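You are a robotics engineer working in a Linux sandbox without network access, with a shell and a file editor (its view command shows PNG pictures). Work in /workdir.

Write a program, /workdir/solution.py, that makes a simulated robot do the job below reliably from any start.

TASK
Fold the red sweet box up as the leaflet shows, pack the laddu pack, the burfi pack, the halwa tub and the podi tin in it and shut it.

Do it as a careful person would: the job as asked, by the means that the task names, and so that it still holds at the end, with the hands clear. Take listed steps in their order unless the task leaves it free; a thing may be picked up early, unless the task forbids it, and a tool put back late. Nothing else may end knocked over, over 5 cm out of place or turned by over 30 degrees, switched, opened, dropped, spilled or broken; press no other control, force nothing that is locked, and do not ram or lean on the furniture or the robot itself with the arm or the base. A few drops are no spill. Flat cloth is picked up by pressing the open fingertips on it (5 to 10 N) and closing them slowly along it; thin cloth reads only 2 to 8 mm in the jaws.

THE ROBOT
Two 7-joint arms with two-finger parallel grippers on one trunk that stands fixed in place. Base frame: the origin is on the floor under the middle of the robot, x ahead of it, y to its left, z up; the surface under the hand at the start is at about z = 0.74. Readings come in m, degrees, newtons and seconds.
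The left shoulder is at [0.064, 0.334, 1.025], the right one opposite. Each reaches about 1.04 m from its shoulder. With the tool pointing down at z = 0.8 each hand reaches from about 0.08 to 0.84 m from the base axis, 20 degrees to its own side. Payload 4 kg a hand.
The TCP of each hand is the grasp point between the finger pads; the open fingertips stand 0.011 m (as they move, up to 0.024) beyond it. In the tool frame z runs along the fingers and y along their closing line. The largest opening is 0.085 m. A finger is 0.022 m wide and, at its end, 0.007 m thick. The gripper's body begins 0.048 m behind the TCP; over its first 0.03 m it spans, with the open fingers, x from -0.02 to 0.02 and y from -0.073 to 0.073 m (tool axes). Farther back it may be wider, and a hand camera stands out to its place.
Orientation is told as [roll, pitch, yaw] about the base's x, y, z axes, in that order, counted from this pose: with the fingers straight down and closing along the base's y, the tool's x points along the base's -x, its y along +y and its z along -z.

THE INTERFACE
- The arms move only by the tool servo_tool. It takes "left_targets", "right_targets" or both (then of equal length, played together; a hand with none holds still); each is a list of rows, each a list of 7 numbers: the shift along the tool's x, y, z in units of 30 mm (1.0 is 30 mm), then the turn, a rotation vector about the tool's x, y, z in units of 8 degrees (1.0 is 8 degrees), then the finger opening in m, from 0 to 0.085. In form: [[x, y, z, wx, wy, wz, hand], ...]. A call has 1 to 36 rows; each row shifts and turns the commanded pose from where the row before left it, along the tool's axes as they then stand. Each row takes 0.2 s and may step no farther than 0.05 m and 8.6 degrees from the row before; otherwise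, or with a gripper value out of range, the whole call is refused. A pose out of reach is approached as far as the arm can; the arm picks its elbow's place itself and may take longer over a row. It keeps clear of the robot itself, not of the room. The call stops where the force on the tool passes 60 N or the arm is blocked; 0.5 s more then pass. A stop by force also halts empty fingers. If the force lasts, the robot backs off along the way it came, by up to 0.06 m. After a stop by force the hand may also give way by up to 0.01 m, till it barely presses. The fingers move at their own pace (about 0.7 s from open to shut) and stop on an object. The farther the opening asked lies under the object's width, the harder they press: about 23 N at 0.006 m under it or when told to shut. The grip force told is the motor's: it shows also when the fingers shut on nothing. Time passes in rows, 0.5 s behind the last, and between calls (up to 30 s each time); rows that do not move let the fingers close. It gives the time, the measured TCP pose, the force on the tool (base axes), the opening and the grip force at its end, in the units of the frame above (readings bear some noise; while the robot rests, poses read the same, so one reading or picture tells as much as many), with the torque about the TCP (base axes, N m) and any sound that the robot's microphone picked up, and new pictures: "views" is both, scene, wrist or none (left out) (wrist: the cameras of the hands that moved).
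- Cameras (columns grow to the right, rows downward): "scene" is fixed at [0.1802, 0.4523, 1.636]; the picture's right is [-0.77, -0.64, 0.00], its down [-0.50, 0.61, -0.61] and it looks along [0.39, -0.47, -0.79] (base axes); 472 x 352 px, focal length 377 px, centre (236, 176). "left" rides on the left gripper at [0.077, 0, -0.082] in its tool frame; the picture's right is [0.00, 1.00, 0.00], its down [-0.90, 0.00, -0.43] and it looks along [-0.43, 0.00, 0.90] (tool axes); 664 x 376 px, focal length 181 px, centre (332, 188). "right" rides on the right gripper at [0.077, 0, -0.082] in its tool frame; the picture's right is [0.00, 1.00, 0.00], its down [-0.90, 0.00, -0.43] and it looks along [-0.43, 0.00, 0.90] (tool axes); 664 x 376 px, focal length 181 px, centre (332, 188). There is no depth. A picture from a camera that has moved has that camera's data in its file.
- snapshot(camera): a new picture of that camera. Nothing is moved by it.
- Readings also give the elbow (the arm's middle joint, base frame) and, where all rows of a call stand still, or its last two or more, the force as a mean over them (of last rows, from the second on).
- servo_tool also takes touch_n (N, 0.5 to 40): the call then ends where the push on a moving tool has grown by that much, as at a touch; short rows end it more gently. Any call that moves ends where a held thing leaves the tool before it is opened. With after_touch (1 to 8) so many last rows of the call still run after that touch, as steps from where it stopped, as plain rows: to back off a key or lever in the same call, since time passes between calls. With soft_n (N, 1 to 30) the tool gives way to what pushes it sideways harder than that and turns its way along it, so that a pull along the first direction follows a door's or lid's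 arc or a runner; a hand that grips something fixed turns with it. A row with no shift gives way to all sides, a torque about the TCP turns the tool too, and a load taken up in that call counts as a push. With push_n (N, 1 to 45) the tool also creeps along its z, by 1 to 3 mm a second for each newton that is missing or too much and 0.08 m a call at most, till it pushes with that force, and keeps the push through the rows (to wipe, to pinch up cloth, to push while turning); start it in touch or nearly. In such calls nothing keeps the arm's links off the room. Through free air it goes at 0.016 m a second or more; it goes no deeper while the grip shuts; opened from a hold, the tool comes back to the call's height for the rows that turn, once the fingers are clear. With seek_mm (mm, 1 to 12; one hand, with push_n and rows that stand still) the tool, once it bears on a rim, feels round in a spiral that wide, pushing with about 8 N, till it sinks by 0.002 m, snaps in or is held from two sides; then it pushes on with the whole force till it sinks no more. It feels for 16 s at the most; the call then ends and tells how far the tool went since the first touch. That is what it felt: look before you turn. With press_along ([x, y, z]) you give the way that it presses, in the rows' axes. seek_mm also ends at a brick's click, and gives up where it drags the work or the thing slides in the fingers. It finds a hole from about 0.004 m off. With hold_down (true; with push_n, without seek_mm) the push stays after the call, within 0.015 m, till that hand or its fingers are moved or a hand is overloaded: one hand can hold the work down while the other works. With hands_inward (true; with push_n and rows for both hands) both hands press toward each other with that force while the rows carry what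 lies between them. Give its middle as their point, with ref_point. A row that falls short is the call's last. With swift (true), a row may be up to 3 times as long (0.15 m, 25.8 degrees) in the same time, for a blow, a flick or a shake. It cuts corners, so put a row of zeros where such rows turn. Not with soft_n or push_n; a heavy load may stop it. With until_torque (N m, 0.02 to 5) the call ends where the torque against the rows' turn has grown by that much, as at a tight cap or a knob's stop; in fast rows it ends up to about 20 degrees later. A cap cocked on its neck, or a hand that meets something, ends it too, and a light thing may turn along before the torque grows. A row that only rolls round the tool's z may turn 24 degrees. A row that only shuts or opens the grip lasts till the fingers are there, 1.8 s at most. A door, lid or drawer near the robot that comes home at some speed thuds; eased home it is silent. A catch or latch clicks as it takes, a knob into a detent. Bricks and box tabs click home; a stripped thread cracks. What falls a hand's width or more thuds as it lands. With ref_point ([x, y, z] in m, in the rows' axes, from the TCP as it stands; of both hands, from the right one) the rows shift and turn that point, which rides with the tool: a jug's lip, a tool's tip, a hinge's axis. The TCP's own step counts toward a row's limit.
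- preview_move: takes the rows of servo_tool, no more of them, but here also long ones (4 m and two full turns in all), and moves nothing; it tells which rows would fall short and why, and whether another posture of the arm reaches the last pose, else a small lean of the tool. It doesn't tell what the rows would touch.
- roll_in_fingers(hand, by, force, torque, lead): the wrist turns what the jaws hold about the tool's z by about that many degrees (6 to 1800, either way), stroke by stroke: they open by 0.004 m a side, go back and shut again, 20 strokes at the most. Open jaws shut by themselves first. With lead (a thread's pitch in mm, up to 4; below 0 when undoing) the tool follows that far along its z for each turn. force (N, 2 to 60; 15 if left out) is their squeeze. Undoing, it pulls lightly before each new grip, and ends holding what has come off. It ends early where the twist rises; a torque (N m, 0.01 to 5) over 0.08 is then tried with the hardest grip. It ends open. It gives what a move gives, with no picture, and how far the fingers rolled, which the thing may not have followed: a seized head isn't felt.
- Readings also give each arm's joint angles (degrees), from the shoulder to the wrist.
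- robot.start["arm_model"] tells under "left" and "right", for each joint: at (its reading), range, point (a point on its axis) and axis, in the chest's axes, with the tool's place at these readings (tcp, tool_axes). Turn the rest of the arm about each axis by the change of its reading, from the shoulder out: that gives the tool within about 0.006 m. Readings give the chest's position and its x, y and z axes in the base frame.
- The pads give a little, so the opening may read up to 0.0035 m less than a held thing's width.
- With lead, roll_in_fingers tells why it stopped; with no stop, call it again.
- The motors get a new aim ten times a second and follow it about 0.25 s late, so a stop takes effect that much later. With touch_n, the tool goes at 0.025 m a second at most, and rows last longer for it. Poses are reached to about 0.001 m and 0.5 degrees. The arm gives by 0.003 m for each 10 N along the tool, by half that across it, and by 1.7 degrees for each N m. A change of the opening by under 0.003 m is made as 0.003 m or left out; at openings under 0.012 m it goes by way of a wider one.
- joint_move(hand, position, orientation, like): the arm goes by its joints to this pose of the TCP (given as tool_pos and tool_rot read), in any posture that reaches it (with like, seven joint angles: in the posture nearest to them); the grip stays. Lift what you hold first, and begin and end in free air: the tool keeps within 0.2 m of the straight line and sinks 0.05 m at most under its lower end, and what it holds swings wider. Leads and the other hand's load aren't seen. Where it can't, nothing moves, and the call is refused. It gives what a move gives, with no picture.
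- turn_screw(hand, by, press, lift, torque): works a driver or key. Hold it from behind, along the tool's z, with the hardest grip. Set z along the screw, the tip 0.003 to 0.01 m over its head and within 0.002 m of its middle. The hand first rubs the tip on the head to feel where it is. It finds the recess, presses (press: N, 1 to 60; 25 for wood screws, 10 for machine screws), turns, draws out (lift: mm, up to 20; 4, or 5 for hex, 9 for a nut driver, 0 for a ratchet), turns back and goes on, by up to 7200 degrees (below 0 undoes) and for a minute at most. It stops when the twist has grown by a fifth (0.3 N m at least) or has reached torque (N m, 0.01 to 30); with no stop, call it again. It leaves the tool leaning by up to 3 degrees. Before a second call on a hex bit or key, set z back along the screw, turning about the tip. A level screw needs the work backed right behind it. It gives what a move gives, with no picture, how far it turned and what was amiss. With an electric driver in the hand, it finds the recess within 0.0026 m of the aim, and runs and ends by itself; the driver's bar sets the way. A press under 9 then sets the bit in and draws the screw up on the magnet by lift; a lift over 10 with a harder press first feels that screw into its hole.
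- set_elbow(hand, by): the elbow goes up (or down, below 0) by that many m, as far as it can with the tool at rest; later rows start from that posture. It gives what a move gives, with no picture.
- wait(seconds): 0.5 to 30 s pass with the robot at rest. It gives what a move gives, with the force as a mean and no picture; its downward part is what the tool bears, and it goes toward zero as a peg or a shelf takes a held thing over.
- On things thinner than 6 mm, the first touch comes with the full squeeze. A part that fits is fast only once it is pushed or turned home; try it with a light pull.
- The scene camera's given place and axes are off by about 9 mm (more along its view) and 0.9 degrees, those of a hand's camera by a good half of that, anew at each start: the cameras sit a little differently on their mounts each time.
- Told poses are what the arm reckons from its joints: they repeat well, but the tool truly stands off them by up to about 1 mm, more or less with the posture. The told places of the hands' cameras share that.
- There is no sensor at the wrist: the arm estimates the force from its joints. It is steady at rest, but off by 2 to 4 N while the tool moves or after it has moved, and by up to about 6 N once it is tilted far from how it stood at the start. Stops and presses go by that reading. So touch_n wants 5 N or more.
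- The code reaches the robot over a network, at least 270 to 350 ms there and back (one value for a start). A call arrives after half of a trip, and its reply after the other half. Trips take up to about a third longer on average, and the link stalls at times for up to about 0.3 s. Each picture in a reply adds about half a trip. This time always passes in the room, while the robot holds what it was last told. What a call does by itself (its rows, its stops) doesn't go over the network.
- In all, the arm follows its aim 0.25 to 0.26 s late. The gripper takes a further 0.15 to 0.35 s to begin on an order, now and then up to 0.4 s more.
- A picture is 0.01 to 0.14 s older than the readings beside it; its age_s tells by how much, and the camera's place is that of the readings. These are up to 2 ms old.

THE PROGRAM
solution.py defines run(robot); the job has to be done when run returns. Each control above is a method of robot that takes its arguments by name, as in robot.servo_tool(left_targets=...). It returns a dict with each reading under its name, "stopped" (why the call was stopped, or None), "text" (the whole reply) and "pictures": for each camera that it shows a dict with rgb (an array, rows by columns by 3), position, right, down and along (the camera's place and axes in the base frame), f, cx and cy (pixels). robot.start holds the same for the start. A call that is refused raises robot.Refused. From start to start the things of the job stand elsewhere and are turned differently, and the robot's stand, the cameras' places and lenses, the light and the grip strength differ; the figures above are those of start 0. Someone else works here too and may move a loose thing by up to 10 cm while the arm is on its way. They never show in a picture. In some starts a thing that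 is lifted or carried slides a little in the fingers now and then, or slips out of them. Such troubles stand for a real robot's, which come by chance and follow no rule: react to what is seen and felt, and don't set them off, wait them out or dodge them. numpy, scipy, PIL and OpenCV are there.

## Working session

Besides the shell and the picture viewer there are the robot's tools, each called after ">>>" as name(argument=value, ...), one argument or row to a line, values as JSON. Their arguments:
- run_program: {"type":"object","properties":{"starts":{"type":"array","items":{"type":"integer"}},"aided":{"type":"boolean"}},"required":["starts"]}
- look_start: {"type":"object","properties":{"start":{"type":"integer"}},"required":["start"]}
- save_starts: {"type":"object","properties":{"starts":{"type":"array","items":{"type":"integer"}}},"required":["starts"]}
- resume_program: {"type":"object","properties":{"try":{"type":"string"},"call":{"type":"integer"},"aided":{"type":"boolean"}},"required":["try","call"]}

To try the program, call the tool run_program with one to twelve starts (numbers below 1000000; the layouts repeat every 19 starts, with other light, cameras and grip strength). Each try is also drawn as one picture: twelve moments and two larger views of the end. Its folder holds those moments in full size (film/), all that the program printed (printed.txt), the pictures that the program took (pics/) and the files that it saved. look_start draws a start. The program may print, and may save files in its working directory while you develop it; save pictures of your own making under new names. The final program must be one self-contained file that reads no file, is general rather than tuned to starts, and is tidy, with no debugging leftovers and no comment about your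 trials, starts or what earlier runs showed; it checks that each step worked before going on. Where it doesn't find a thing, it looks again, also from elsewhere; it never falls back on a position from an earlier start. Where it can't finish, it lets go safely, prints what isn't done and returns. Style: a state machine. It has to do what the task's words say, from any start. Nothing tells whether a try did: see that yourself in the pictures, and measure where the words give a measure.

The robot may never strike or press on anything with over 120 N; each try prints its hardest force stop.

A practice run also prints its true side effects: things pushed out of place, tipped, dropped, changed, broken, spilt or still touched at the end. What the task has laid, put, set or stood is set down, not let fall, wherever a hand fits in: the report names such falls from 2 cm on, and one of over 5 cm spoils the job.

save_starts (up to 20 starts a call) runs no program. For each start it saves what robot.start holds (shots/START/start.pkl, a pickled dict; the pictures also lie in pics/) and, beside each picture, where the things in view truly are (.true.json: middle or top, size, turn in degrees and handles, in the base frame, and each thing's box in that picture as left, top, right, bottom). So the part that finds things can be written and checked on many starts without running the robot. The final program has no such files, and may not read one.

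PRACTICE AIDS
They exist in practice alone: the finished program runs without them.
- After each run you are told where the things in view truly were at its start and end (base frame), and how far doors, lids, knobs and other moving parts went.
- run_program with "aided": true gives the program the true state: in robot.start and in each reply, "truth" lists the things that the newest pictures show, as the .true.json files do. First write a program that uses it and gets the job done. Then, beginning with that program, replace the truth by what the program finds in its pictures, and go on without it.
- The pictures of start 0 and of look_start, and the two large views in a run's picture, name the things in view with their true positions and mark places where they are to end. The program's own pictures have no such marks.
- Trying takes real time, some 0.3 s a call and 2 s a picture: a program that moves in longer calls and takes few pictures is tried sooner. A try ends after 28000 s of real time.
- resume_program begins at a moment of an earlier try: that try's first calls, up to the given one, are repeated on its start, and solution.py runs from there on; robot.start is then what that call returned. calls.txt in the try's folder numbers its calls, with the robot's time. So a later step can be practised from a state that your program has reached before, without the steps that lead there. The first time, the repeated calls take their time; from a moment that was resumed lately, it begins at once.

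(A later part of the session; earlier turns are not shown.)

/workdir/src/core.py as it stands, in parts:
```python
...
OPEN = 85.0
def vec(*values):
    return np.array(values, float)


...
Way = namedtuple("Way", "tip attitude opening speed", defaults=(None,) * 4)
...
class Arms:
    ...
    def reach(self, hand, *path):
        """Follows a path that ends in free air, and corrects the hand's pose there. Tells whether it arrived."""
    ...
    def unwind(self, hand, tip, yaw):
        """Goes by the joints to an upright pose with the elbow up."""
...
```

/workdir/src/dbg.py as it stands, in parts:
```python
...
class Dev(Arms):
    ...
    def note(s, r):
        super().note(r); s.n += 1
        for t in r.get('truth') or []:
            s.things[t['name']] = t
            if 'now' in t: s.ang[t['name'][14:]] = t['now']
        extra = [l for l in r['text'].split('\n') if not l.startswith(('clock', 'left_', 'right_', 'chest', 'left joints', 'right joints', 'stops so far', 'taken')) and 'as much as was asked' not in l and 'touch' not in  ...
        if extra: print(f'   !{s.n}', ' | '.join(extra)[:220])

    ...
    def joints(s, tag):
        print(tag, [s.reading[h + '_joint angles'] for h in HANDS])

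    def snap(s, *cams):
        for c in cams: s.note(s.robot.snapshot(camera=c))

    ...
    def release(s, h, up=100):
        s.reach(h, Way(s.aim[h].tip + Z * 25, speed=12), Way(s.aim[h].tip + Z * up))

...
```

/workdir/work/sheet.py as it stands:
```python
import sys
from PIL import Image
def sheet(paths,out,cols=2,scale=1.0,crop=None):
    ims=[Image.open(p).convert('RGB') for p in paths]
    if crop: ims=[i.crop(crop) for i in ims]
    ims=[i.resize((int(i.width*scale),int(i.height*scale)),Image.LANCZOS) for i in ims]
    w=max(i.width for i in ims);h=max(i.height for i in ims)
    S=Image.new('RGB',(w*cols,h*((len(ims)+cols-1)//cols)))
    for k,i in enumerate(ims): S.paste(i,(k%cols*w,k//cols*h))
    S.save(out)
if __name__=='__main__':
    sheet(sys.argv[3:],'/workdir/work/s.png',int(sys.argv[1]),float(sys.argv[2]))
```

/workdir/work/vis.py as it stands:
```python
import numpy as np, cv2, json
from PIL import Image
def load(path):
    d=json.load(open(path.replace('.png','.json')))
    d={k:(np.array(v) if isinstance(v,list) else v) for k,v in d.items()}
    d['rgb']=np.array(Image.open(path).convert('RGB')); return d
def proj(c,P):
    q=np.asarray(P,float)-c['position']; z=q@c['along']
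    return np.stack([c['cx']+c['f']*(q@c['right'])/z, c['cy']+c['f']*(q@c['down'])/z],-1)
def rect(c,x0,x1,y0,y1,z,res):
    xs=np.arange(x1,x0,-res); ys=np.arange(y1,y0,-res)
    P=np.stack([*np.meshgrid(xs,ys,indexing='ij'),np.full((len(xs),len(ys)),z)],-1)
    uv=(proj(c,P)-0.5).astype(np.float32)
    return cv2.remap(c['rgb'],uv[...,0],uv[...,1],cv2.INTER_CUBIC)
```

>>> resume_program(
  try="017_start2",
  call=73,
  aided=true,
)

```text
start 2: the program ran to its end; ended at 333 s after 96 calls; force stops 0; side effects: none; picture: runs/018_start2/film.png
truly, at the start (base frame, m): red sweet box middle [0.377, 0.075, 0.741], turned -94.0 degrees; laddu pack middle [0.416, -0.222, 0.758], turned -52.0 degrees; red sweet box inside top [0.381, 0.075, 0.743], turned -94.0 degrees; burfi pack middle [0.397, -0.344, 0.758], turned -52.0 degrees; halwa tub middle [0.47, -0.29, 0.758], turned -52.0 degrees; podi tin middle [0.343, -0.275, 0.758], turned -52.0 degrees; red sweet box right outer wall middle [0.369, -0.051, 0.741], turned to -0.0 degrees (shut 90.0, open 0.0); red sweet box right wall top middle [0.367, -0.081, 0.741], turned to 0.0 degrees (shut 90.0, open 0.0); red sweet box right back ear middle [0.454, -0.051, 0.741], turned to 0.0 degrees (shut 90.0, open 0.0); red sweet box right front ear middle [0.284, -0.04, 0.741], turned to -0.0 degrees (shut 90.0, open 0.0); red sweet box back wall middle [0.463, 0.07, 0.741], turned to -0.0 degrees (shut 90.0, open 0.0); red sweet box right inner wall middle [0.365, -0.112, 0.741], turned to 0.0 degrees (shut 90.0, open 0.0); red sweet box front wall middle [0.291, 0.081, 0.741], turned to 0.0 degrees (shut 90.0, open 0.0); draining board middle [0.406, -0.283, 0.744], turned -52.0 degrees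; red sweet box right lid wing middle [0.543, -0.043, 0.741], turned to 0.0 degrees (shut 90.0, open 0.0); red sweet box lid middle [0.548, 0.064, 0.741], turned to -0.0 degrees (shut 90.0, open 0.0)
truly, at the end (base frame, m): red sweet box middle [0.405, 0.252, 0.741], turned -108.0 degrees; laddu pack middle [0.416, -0.222, 0.758], turned -52.0 degrees; red sweet box inside top [0.409, 0.251, 0.743], turned -108.0 degrees; burfi pack middle [0.397, -0.344, 0.758], turned -52.0 degrees; halwa tub middle [0.47, -0.29, 0.758], turned -52.0 degrees; podi tin middle [0.343, -0.275, 0.758], turned -52.0 degrees; red sweet box lid middle [0.5, 0.222, 0.846], turned to -10.8 degrees (shut 90.0, open 0.0); red sweet box right inner wall middle [0.347, 0.074, 0.742], turned to -0.0 degrees (shut 90.0, open 0.0); red sweet box back wall middle [0.468, 0.232, 0.768], turned to 74.1 degrees (shut 90.0, open 0.0); red sweet box left lid wing middle [0.534, 0.323, 0.847], turned to 0.0 degrees (shut 90.0, open 0.0); red sweet box right wall top middle [0.357, 0.103, 0.742], turned to 0.0 degrees (shut 90.0, open 0.0); red sweet box tuck flap middle [0.537, 0.21, 0.917], turned to -6.3 degrees (shut 90.0, open 0.0); red sweet box left back ear middle [0.475, 0.334, 0.774], turned to 81.5 degrees (shut 90.0, open 0.0); red sweet box right lid wing middle [0.468, 0.12, 0.847], turned to 0.0 degrees (shut 90.0, open 0.0); red sweet box right outer wall middle [0.366, 0.133, 0.742], turned to 0.0 degrees (shut 90.0, open 0.0); red sweet box right back ear middle [0.414, 0.145, 0.774], turned to 79.4 degrees (shut 90.0, open 0.0)
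truly, parts that move: red sweet box right outer wall turns from 90 (shut) to 0 (open) degrees: -0 at the start, -0 to 0.1 on the way, 0 at the end; red sweet box right wall top turns from 90 (shut) to 0 (open) degrees: 0 at the start, 0 to 0 on the way, 0 at the end; red sweet box right back ear turns from 90 (shut) to 0 (open) degrees: 0 at the start, -0.8 to 136 on the way, 79.4 at the end; red sweet box right front ear turns from 90 (shut) to 0 (open) degrees: -0 at the start, -0 to -0 on the way, 0 at the end; red sweet box back wall turns from 90 (shut) to 0 (open) degrees: -0 at the start, -0 to 140 on the way, 74.1 at the end; red sweet box right inner wall turns from 90 (shut) to 0 (open) degrees: 0 at the start, 0 to 0 on the way, -0 at the end; red sweet box front wall turns from 90 (shut) to 0 (open) degrees: 0 at the start, 0 to 1 on the way, 0.9 at the end; red sweet box right lid wing turns from 90 (shut) to 0 (open) degrees: 0 at the start, 0 to 0 on the way, 0 at the end
ss of base, trunk or arm so far: 54 N
   !64 hardest press of base, trunk or arm so far: 54 N
   !65 hardest press of base, trunk or arm so far: 54 N
   !66 the left upper arm leant on something, up to 68 N | hardest press of base, trunk or arm so far: 67 N | stopped in row 22 (left hand): the arm was blocked (upper arm on something outside); the commanded pose is now the me
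   !67 hardest press of base, trunk or arm so far: 67 N
   !68 hardest press of base, trunk or arm so far: 67 N
   !69 hardest press of base, trunk or arm so far: 67 N
#69 hold l tip [-0.5 10.6  3.1] aim [-0.5 10.6  3.1] F [-3.1 -1.2 24.6] g 0.0
   !70 hardest press of base, trunk or arm so far: 67 N
   !71 hardest press of base, trunk or arm so far: 67 N
   !72 hardest press of base, trunk or arm so far: 67 N
   !73 hardest press of base, trunk or arm so far: 67 N
#73 ear 90 r tip [ -26.  -106.4   31.4] aim [ -26.3 -107.    32.2] F [ 1.3 -0.6 -1.1] g 0.0
#74  box [-0.6  1.9  1. ] yaw 0 tilt 0 BW=73 FW=1 LBE=82 lid=-11 RBE=-1
   !75 hardest press of base, trunk or arm so far: 67 N
#75 ear top r tip [-28.8 -74.   31.4] aim [-29.2 -74.8  31.6] F [ 1.9 -1.  -0.2] g 0.0
#76  box [-0.6  1.9  1. ] yaw 0 tilt 0 BW=73 FW=1 LBE=82 lid=-11 RBE=-1
   !77 hardest press of base, trunk or arm so far: 67 N
   !78 hardest press of base, trunk or arm so far: 67 N
   !79 hardest press of base, trunk or arm so far: 67 N
   !80 hardest press of base, trunk or arm so far: 67 N
#81 ear free box [-0.6  1.9  1. ] yaw 0 tilt 0 BW=73 FW=1 LBE=82 lid=-11
   !82 hardest press of base, trunk or arm so far: 67 N
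   !83 hardest press of base, trunk or arm so far: 67 N
#83 ear 90 r tip [  26.2 -106.6   32.5] aim [  26.3 -106.8   32.2] F [ 1.  -0.9  0.9] g 0.0
#84  box [-0.6  1.9  1. ] yaw 0 tilt 0 BW=84 FW=1 LBE=82 RBE=86
   !85 hardest press of base, trunk or arm so far: 67 N
#85 ear top r tip [ 30.2 -73.6  31.3] aim [ 30.3 -73.8  31.4] F [-0.9  0.2  0.9] g 0.0
#86  box [-0.6  1.9  1. ] yaw 0 tilt 0 BW=77 FW=1 LBE=82 lid=-11 RBE=136
   !87 hardest press of base, trunk or arm so far: 67 N
   !88 hardest press of base, trunk or arm so far: 67 N
   !89 hardest press of base, trunk or arm so far: 67 N
   !90 hardest press of base, trunk or arm so far: 67 N
#91 ear free box [-0.6  1.9  1. ] yaw 0 tilt 0 BW=74 FW=1 LBE=82 lid=-11 RBE=79
   !92 hardest press of base, trunk or arm so far: 67 N
   !93 hardest press of base, trunk or arm so far: 67 N
#96 end box [-0.6  1.9  1. ] yaw 0 tilt 0 BW=74 LBE=82 lid=-11 RBE=79 TF=-6
```

```bash
cd /workdir && grep -v '^   ![0-9]* hardest press' runs/018_start2/printed.txt | cut -c1-260 | head -50; python3 work/sheet.py 3 0.8 runs/018_start2/film/{04,05,06,07,08,09}*.png; ls runs/018_start2/film
```

```text
#11 dragged 12 12 box [-90.   0.   2.] yaw -18 tilt 0 BW=73 FW=1 LBE=-1 lid=-11 TF=-6
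#18 hold r tip [15.7  6.8  3.8] aim [15.7  6.8  3.8] F [-0.8 -6.9 38.7] g 0.0
#22 edge l tip [-131.7   53.2    1.2] aim [-131.7   53.2    1.2] F [-0.9 -0.2  1.3] g 0.0
   spot [-120.7   45.3    2.9]
#23 lift l tip [-115.5   52.6   30.3] aim [-115.4   53.2   30.3] F [-1.   2.1  0. ] g 0.0
#23  r tip [15.7  7.   3.8] aim [15.7  6.8  3.8] F [-0.9 -6.5 38.6] g 0.0
#24  box [-0.6  1.9  1. ] yaw 0 tilt 0 BW=73 FW=1 LBE=-1 lid=-11 RBE=-1
#25 up l tip [-76.   52.8  37.7] aim [-75.6  52.8  37.6] F [0.9 1.2 1.5] g 0.0
#26  box [-0.6  1.9  1. ] yaw 0 tilt 0 BW=73 FW=1 LBE=-1 lid=-11 RBE=-1
#27 over (105, 120, 135) l tip [-46.8  52.   32.7] aim [-46.4  52.6  32.4] F [0.2 1.1 1.9] g 0.0
#28  box [-0.6  1.9  1. ] yaw 0 tilt 0 BW=73 FW=1 LBE=-1 lid=-11 RBE=-1
#29 over (147,) l tip [-40.5  52.5  25.9] aim [-40.4  52.6  25.5] F [0.6 0.6 1.4] g 0.0
#30  box [0.3 2.2 1. ] yaw 0 tilt 0 BW=73 FW=1 LBE=-1 lid=-11 RBE=-1
   !32 the left upper arm leant on something, up to 10 N
   !33 the left upper arm leant on something, up to 55 N | hardest press of base, trunk or arm so far: 54 N | stopped in row 2 (left hand): the arm was blocked (upper arm on something outside); the commanded pose is now the mea
#34 free box [-0.9  2.9  1. ] yaw 0 tilt 0 BW=73 FW=1 LBE=-1 lid=-11 RBE=-1
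#39 hold r tip [  0.8 -28.2   2.9] aim [  0.8 -28.2   2.9] F [-0.5 -3.9 23.7] g 0.0
#42 ear 90 l tip [-26.  108.   32.6] aim [-26.3 107.   32.2] F [-2.2  1.1  0.2] g 0.0
#43  box [-0.3  4.1  1. ] yaw 0 tilt 0 BW=73 FW=1 LBE=-1 RBE=-1
#44 ear top l tip [-29.   75.5  31.9] aim [-29.2  74.8  31.6] F [ 0.5  1.1 -0.4] g 0.0
#45  box [-0.3  4.1  1. ] yaw 0 tilt 0 BW=73 FW=1 LBE=-1 RBE=-1
#49 ear free box [-0.3  4.1  1. ] yaw 0 tilt 0 BW=73 FW=1 lid=-11 RBE=-1
#52 ear 90 l tip [ 26.9 107.3  32.1] aim [ 26.3 106.8  32.2] F [1.2 3.8 2.1] g 0.0
#53  box [-0.3  4.1  1. ] yaw 0 tilt 0 BW=88 FW=1 LBE=95 RBE=-1
#54 ear top l tip [30.2 73.8 31.1] aim [30.3 73.8 31.4] F [0.8 2.7 0.7] g 0.0
#55  box [-0.3  4.1  1. ] yaw 0 tilt 0 BW=77 FW=1 LBE=140 lid=-11 RBE=-1
#60 ear free box [-0.3  4.1  1. ] yaw 0 tilt 0 BW=73 FW=1 lid=-11 RBE=-1
   !66 the left upper arm leant on something, up to 68 N | hardest press of base, trunk or arm so far: 67 N | stopped in row 22 (left hand): the arm was blocked (upper arm on something outside); the commanded pose is now the me
#69 hold l tip [-0.5 10.6  3.1] aim [-0.5 10.6  3.1] F [-3.1 -1.2 24.6] g 0.0
#73 ear 90 r tip [ -26.  -106.4   31.4] aim [ -26.3 -107.    32.2] F [ 1.3 -0.6 -1.1] g 0.0
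#74  box [-0.6  1.9  1. ] yaw 0 tilt 0 BW=73 FW=1 LBE=82 lid=-11 RBE=-1
#75 ear top r tip [-28.8 -74.   31.4] aim [-29.2 -74.8  31.6] F [ 1.9 -1.  -0.2] g 0.0
#76  box [-0.6  1.9  1. ] yaw 0 tilt 0 BW=73 FW=1 LBE=82 lid=-11 RBE=-1
#81 ear free box [-0.6  1.9  1. ] yaw 0 tilt 0 BW=73 FW=1 LBE=82 lid=-11
#83 ear 90 r tip [  26.2 -106.6   32.5] aim [  26.3 -106.8   32.2] F [ 1.  -0.9  0.9] g 0.0
#84  box [-0.6  1.9  1. ] yaw 0 tilt 0 BW=84 FW=1 LBE=82 RBE=86
#85 ear top r tip [ 30.2 -73.6  31.3] aim [ 30.3 -73.8  31.4] F [-0.9  0.2  0.9] g 0.0
#86  box [-0.6  1.9  1. ] yaw 0 tilt 0 BW=77 FW=1 LBE=82 lid=-11 RBE=136
#91 ear free box [-0.6  1.9  1. ] yaw 0 tilt 0 BW=74 FW=1 LBE=82 lid=-11 RBE=79
#96 end box [-0.6  1.9  1. ] yaw 0 tilt 0 BW=74 LBE=82 lid=-11 RBE=79 TF=-6
00_56s.png
01_70s.png
02_93s.png
03_105s.png
04_130s.png
05_145s.png
06_174s.png
07_197s.png
08_232s.png
09_262s.png
10_322s.png
11_333s.png
```

View /workdir/work/s.png

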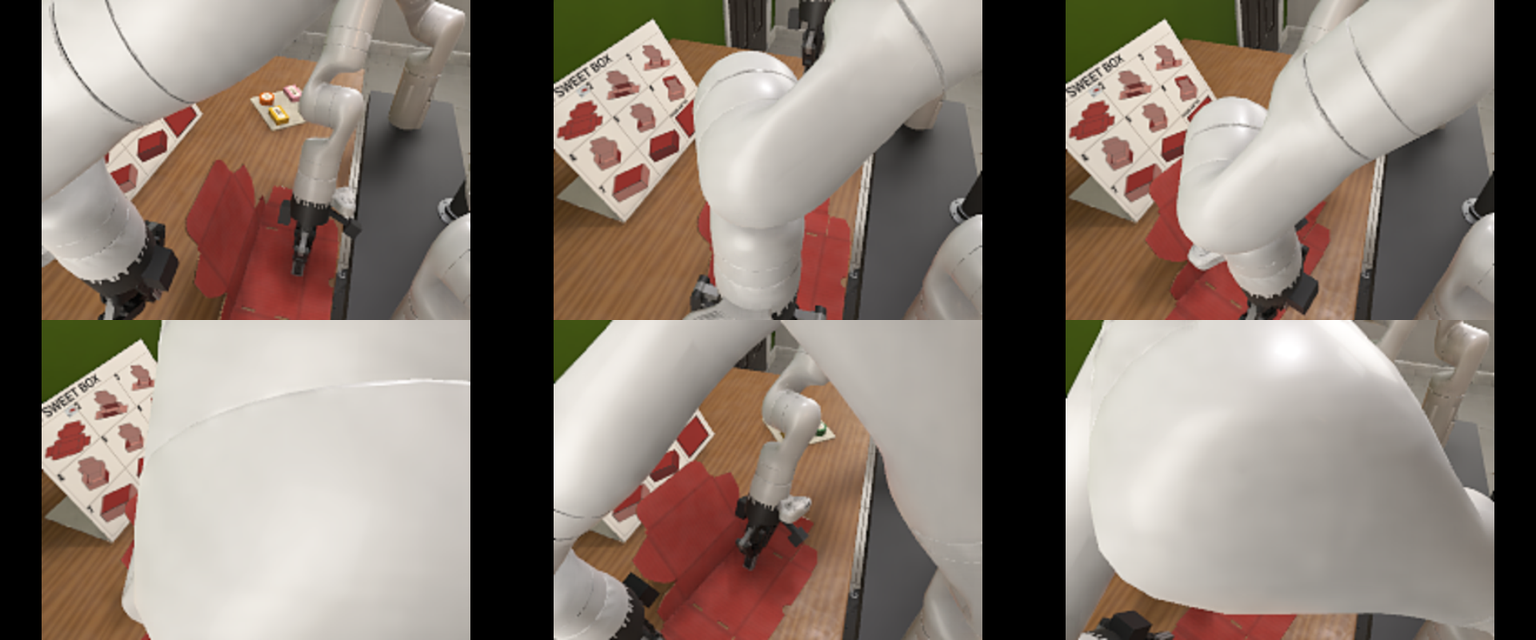

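```bash
cd /workdir && python3 - <<'EOF'
import json,pickle
import numpy as np
for n in range(19):
    d=json.load(open(f'shots/{n}/pics/000_scene.json')); s=pickle.load(open(f'shots/{n}/start.pkl','rb'))
    print(n,d['position'],np.round(d['along'],2),s['left_elbow'],s['right_elbow'])
EOF
python3 work/sheet.py 2 1.15 runs/013_start1/pics/007_right.png runs/012_start1/pics/006_right.png runs/018_start2/pics/$(ls runs/018_start2/pics | grep scene.png | tail -1) runs/018_start2/pics/$(ls runs/018_start2/pics | grep right.png | tail -1)
```

```text
0 [0.1802, 0.4523, 1.636] [ 0.39 -0.47 -0.79] [0.1849, 0.228, 1.4128] [0.2371, -0.3409, 1.406]
1 [0.312, 0.7522, 1.3983] [ 0.18 -0.75 -0.64] [0.274, 0.3599, 1.3861] [0.287, -0.4317, 1.3639]
2 [0.245, 0.6057, 1.4046] [ 0.21 -0.69 -0.7 ] [0.1719, 0.233, 1.419] [0.1889, -0.2731, 1.4213]
3 [0.3762, 0.6719, 1.5006] [ 0.18 -0.64 -0.75] [0.2772, 0.3809, 1.3818] [0.247, -0.4661, 1.3761]
4 [0.0702, 0.6944, 1.4787] [ 0.36 -0.61 -0.7 ] [0.1881, 0.345, 1.4251] [0.245, -0.4341, 1.3888]
5 [0.1767, -0.2678, 1.5961] [ 0.37  0.45 -0.81] [0.239, 0.3539, 1.4047] [0.2669, -0.3518, 1.3899]
6 [-0.103, -0.7257, 2.2329] [ 0.37  0.47 -0.8 ] [0.281, 0.3361, 1.3828] [0.2501, -0.4291, 1.387]
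7 [-0.0927, -0.2852, 1.3847] [ 0.67  0.45 -0.59] [0.2771, 0.3639, 1.384] [0.286, -0.36, 1.378]
8 [0.0759, -0.7661, 1.4331] [ 0.48  0.64 -0.6 ] [0.307, 0.173, 1.3259] [0.2689, -0.3318, 1.3899]
9 [-0.058, -0.4584, 1.4299] [ 0.56  0.53 -0.64] [0.2551, 0.3561, 1.3959] [0.214, -0.5038, 1.376]
10 [0.22, -0.0044, 1.7521] [ 0.15  0.07 -0.99] [0.2648, 0.362, 1.3911] [0.2451, -0.3909, 1.398]
11 [-0.154, -0.3699, 1.8344] [ 0.46  0.41 -0.79] [0.2531, 0.415, 1.3889] [0.282, -0.374, 1.3789]
12 [0.0147, -0.3686, 1.4308] [ 0.48  0.54 -0.7 ] [0.203, 0.4451, 1.404] [0.2529, -0.3829, 1.395]
13 [0.2115, 0.5979, 1.4572] [ 0.47 -0.52 -0.71] [0.285, 0.3351, 1.3811] [0.2221, -0.485, 1.381]
14 [-0.1233, 0.6108, 1.4827] [ 0.5  -0.55 -0.66] [0.1801, 0.356, 1.427] [0.2661, -0.3529, 1.391]
15 [0.3427, 0.5554, 1.5312] [ 0.06 -0.62 -0.78] [0.183, 0.22, 1.4121] [0.285, -0.3661, 1.3791]
16 [0.4004, 0.6138, 1.3977] [ 0.19 -0.73 -0.66] [0.2908, 0.3159, 1.3761] [0.2319, -0.4989, 1.37]
17 [0.1349, 0.7415, 1.4348] [ 0.46 -0.59 -0.66] [0.2319, 0.39, 1.404] [0.1969, -0.308, 1.422]
18 [0.258, 0.7476, 1.4537] [ 0.25 -0.65 -0.71] [0.2269, 0.4609, 1.3883] [0.1989, -0.3178, 1.422]
```

View /workdir/work/s.png

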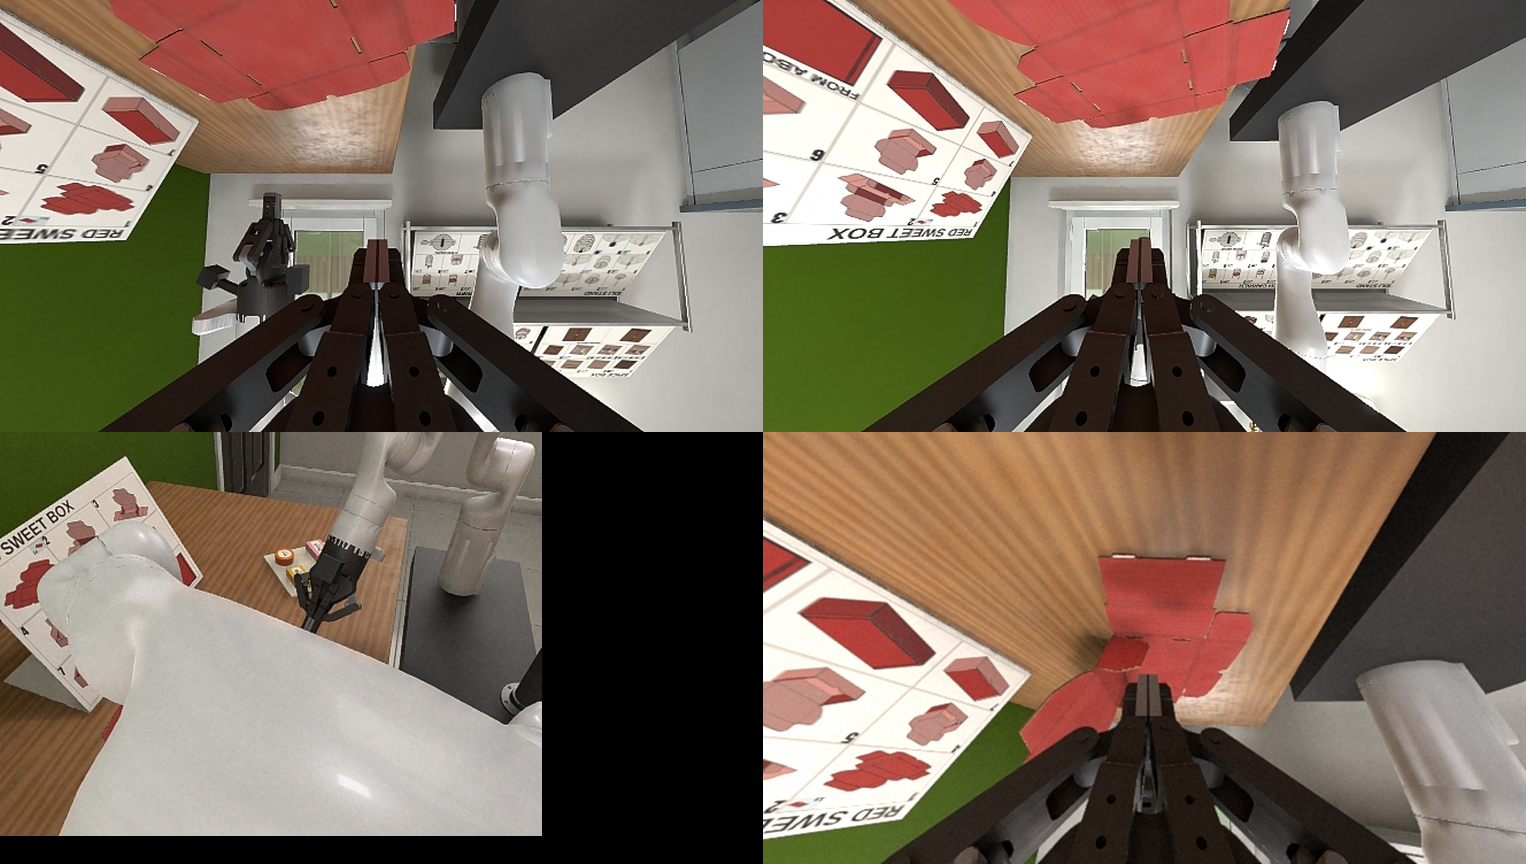

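```bash
cd /workdir/src && sed -n '104,108p' ../runs/018_start2/calls.txt; python3 - <<'EOF'
d=open('dbg.py').read()
d=d.replace("'stops so far', 'taken'","'stops so far', 'taken', 'hardest press'")
open('dbg.py','w').write(d)
EOF
cat > t9.py <<'EOF'

def run(robot):
    A = Dev(robot)
    print(A.reading['left_elbow'], A.reading['right_elbow']); A.joints('blocked')
    A.release('right', 150)
    A.unwind('right', vec(450, -200, 1050), 270)
    A.reach('right', Way((430, 60, 1150), (270, 0, -95), OPEN)); A.snap('right')
    A.reach('right', Way((430, 60, 1250), (270, 20, -120), OPEN)); A.snap('right'); A.joints('')
EOF
cat core.py model.py dbg.py t9.py > ../solution.py
```

```text
104 197.2 s wait
105 200.0 s servo_tool
106 201.9 s servo_tool
107 202.2 s snapshot
108 204.2 s servo_tool
```

>>> resume_program(
  try="018_start2",
  call=106,
  aided=true,
)

```text
start 2: the program ran to its end; ended at 215 s after 7 calls; force stops 0; side effects: none; picture: runs/019_start2/film.png
truly, at the start (base frame, m): red sweet box middle [0.377, 0.075, 0.741], turned -94.0 degrees; laddu pack middle [0.416, -0.222, 0.758], turned -52.0 degrees; red sweet box inside top [0.381, 0.075, 0.743], turned -94.0 degrees; burfi pack middle [0.397, -0.344, 0.758], turned -52.0 degrees; halwa tub middle [0.47, -0.29, 0.758], turned -52.0 degrees; podi tin middle [0.343, -0.275, 0.758], turned -52.0 degrees; red sweet box right outer wall middle [0.369, -0.051, 0.741], turned to -0.0 degrees (shut 90.0, open 0.0); red sweet box right wall top middle [0.367, -0.081, 0.741], turned to 0.0 degrees (shut 90.0, open 0.0); red sweet box right back ear middle [0.454, -0.051, 0.741], turned to 0.0 degrees (shut 90.0, open 0.0); red sweet box right front ear middle [0.284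, -0.04, 0.741], turned to -0.0 degrees (shut 90.0, open 0.0); red sweet box back wall middle [0.463, 0.07, 0.741], turned to -0.0 degrees (shut 90.0, open 0.0); red sweet box right inner wall middle [0.365, -0.112, 0.741], turned to 0.0 degrees (shut 90.0, open 0.0); red sweet box front wall middle [0.291, 0.081, 0.741], turned to 0.0 degrees (shut 90.0, open 0.0); draining board middle [0.406, -0.283, 0.744], turned -52.0 degrees; red sweet box right lid wing middle [0.543, -0.043, 0.741], turned to 0.0 degrees (shut 90.0, open 0.0); red sweet box lid middle [0.548, 0.064, 0.741], turned to -0.0 degrees (shut 90.0, open 0.0)
truly, at the end (base frame, m): red sweet box middle [0.405, 0.253, 0.741], turned -108.0 degrees; laddu pack middle [0.416, -0.222, 0.758], turned -52.0 degrees; red sweet box inside top [0.409, 0.252, 0.743], turned -108.0 degrees; burfi pack middle [0.397, -0.344, 0.758], turned -52.0 degrees; halwa tub middle [0.47, -0.29, 0.758], turned -52.0 degrees; podi tin middle [0.343, -0.275, 0.758], turned -52.0 degrees; red sweet box front wall middle [0.323, 0.28, 0.742], turned to 0.9 degrees (shut 90.0, open 0.0); red sweet box left front ear middle [0.361, 0.394, 0.742], turned to 0.0 degrees (shut 90.0, open 0.0); red sweet box left outer wall middle [0.444, 0.373, 0.742], turned to 0.0 degrees (shut 90.0, open 0.0); red sweet box left wall top middle [0.453, 0.402, 0.742], turned to -0.1 degrees (shut 90.0, open 0.0); red sweet box left inner wall middle [0.463, 0.431, 0.742], turned to 0.1 degrees (shut 90.0, open 0.0); red sweet box back wall middle [0.469, 0.232, 0.768], turned to 72.6 degrees (shut 90.0, open 0.0); red sweet box left back ear middle [0.506, 0.347, 0.766], turned to -0.8 degrees (shut 90.0, open 0.0); red sweet box right front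 ear middle [0.286, 0.164, 0.742], turned to 0.0 degrees (shut 90.0, open 0.0); red sweet box left lid wing middle [0.536, 0.323, 0.846], turned to 0.0 degrees (shut 90.0, open 0.0); red sweet box lid middle [0.502, 0.221, 0.845], turned to -10.8 degrees (shut 90.0, open 0.0)
truly, parts that move: red sweet box right outer wall turns from 90 (shut) to 0 (open) degrees: -0 at the start, -0 to -0 on the way, 0 at the end; red sweet box right wall top turns from 90 (shut) to 0 (open) degrees: 0 at the start, 0 to 0 on the way, 0 at the end; red sweet box right back ear turns from 90 (shut) to 0 (open) degrees: 0 at the start, -0.8 to 0 on the way, -0.8 at the end; red sweet box right front ear turns from 90 (shut) to 0 (open) degrees: -0 at the start, -0 to -0 on the way, 0 at the end; red sweet box back wall turns from 90 (shut) to 0 (open) degrees: -0 at the start, -0 to 78.9 on the way, 72.6 at the end; red sweet box right inner wall turns from 90 (shut) to 0 (open) degrees: 0 at the start, 0 to 0 on the way, -0 at the end; red sweet box front wall turns from 90 (shut) to 0 (open) degrees: 0 at the start, 0 to 1 on the way, 0.9 at the end; red sweet box right lid wing turns from 90 (shut) to 0 (open) degrees: 0 at the start, 0 to 0 on the way, 0 at the end
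   !1 the left upper arm leant on something, up to 55 N | stopped in row 2 (left hand): the arm was blocked (upper arm on something outside); the commanded pose is now the measured one
[0.209, 0.5301, 1.364] [0.3031, -0.0972, 1.277]
blocked [[-51.9, 36.8, -36.4, 131.5, 0.7, 28.0, 37.9], [44.7, 53.4, -14.4, 92.3, 3.0, 4.5, 109.1]]
 [[-51.9, 36.8, -36.4, 131.5, 0.7, 28.0, 37.9], [-5.3, 44.5, -32.2, 108.2, -102.2, 94.0, 142.2]]
```

```bash
cd /workdir && python3 - <<'EOF'
import sys,glob; sys.path.insert(0,'work')
from vis import *
out=[]
for f in sorted(glob.glob('runs/019_start2/pics/*right.png'))[-2:]:
    c=load(f); im=cv2.resize(c['rgb'],None,fx=1.2,fy=1.2)
    for P,col in (((0.245,0.6057,1.4046),(0,255,0)),((0.209,0.53,1.364),(255,0,0))):
        p=proj(c,P)*1.2; cv2.circle(im,tuple(map(int,p)),14,col,1)
    out.append(im)
Image.fromarray(np.hstack(out)).save('work/s.png')
EOF
```

```text
(no output)
```

View /workdir/work/s.png

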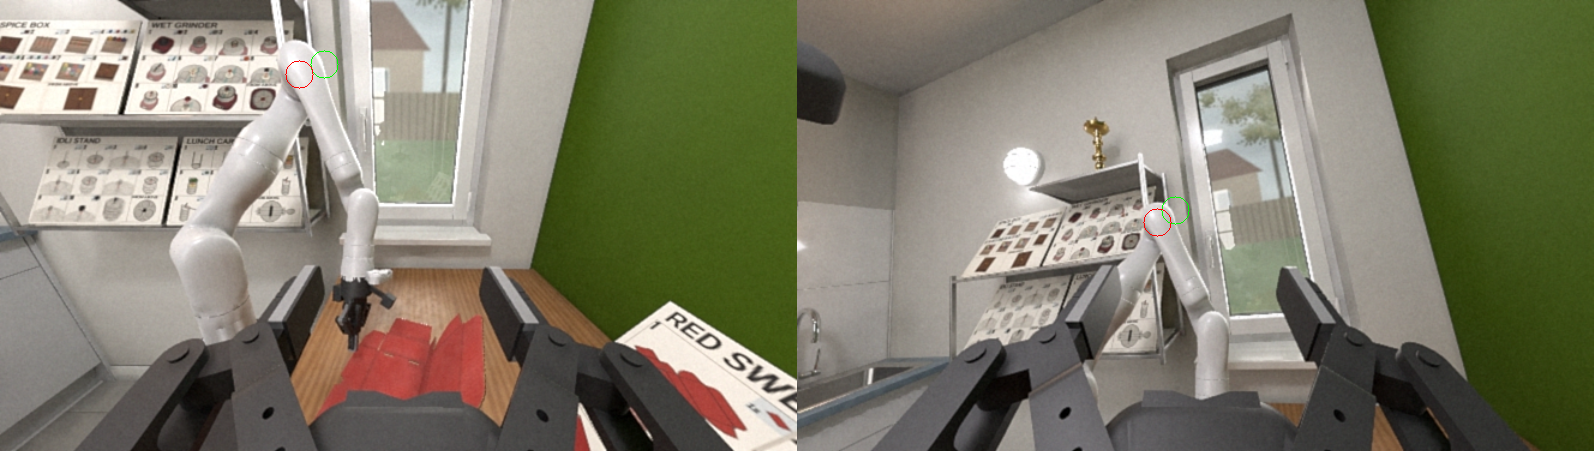

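```bash
cd /workdir && python3 - <<'EOF'
import sys,glob; sys.path.insert(0,'work')
from vis import *
cs=[load(f) for f in sorted(glob.glob('runs/019_start2/pics/*right.png'))[-2:]]
for c in cs: print(c['position'],c['along'])
rows=[]
for y in (0.6,0.8,1.0,1.2):
    out=[]
    xs=np.arange(-0.7,0.5,0.004); zs=np.arange(2.0,0.8,-0.004)
    P=np.stack(np.meshgrid(xs,zs),-1); P=np.stack([P[...,0],np.full(P.shape[:2],y),P[...,1]],-1)
    g=[cv2.cvtColor(cv2.remap(c['rgb'],*(proj(c,P)-0.5).astype(np.float32).transpose(2,0,1),cv2.INTER_LINEAR),cv2.COLOR_RGB2GRAY) for c in cs]
    im=np.dstack([g[0],g[1],g[1]]).copy(); cv2.putText(im,str(y),(5,20),0,0.7,(255,255,0),2); rows.append(im)
Image.fromarray(np.hstack(rows)).save('work/s.png')
EOF
```

```text
[ 0.429  -0.0375  1.219 ] [-8.000e-04  9.376e-01 -3.476e-01]
[ 0.4614 -0.0543  1.2665] [-0.233   0.9655  0.1157]
```

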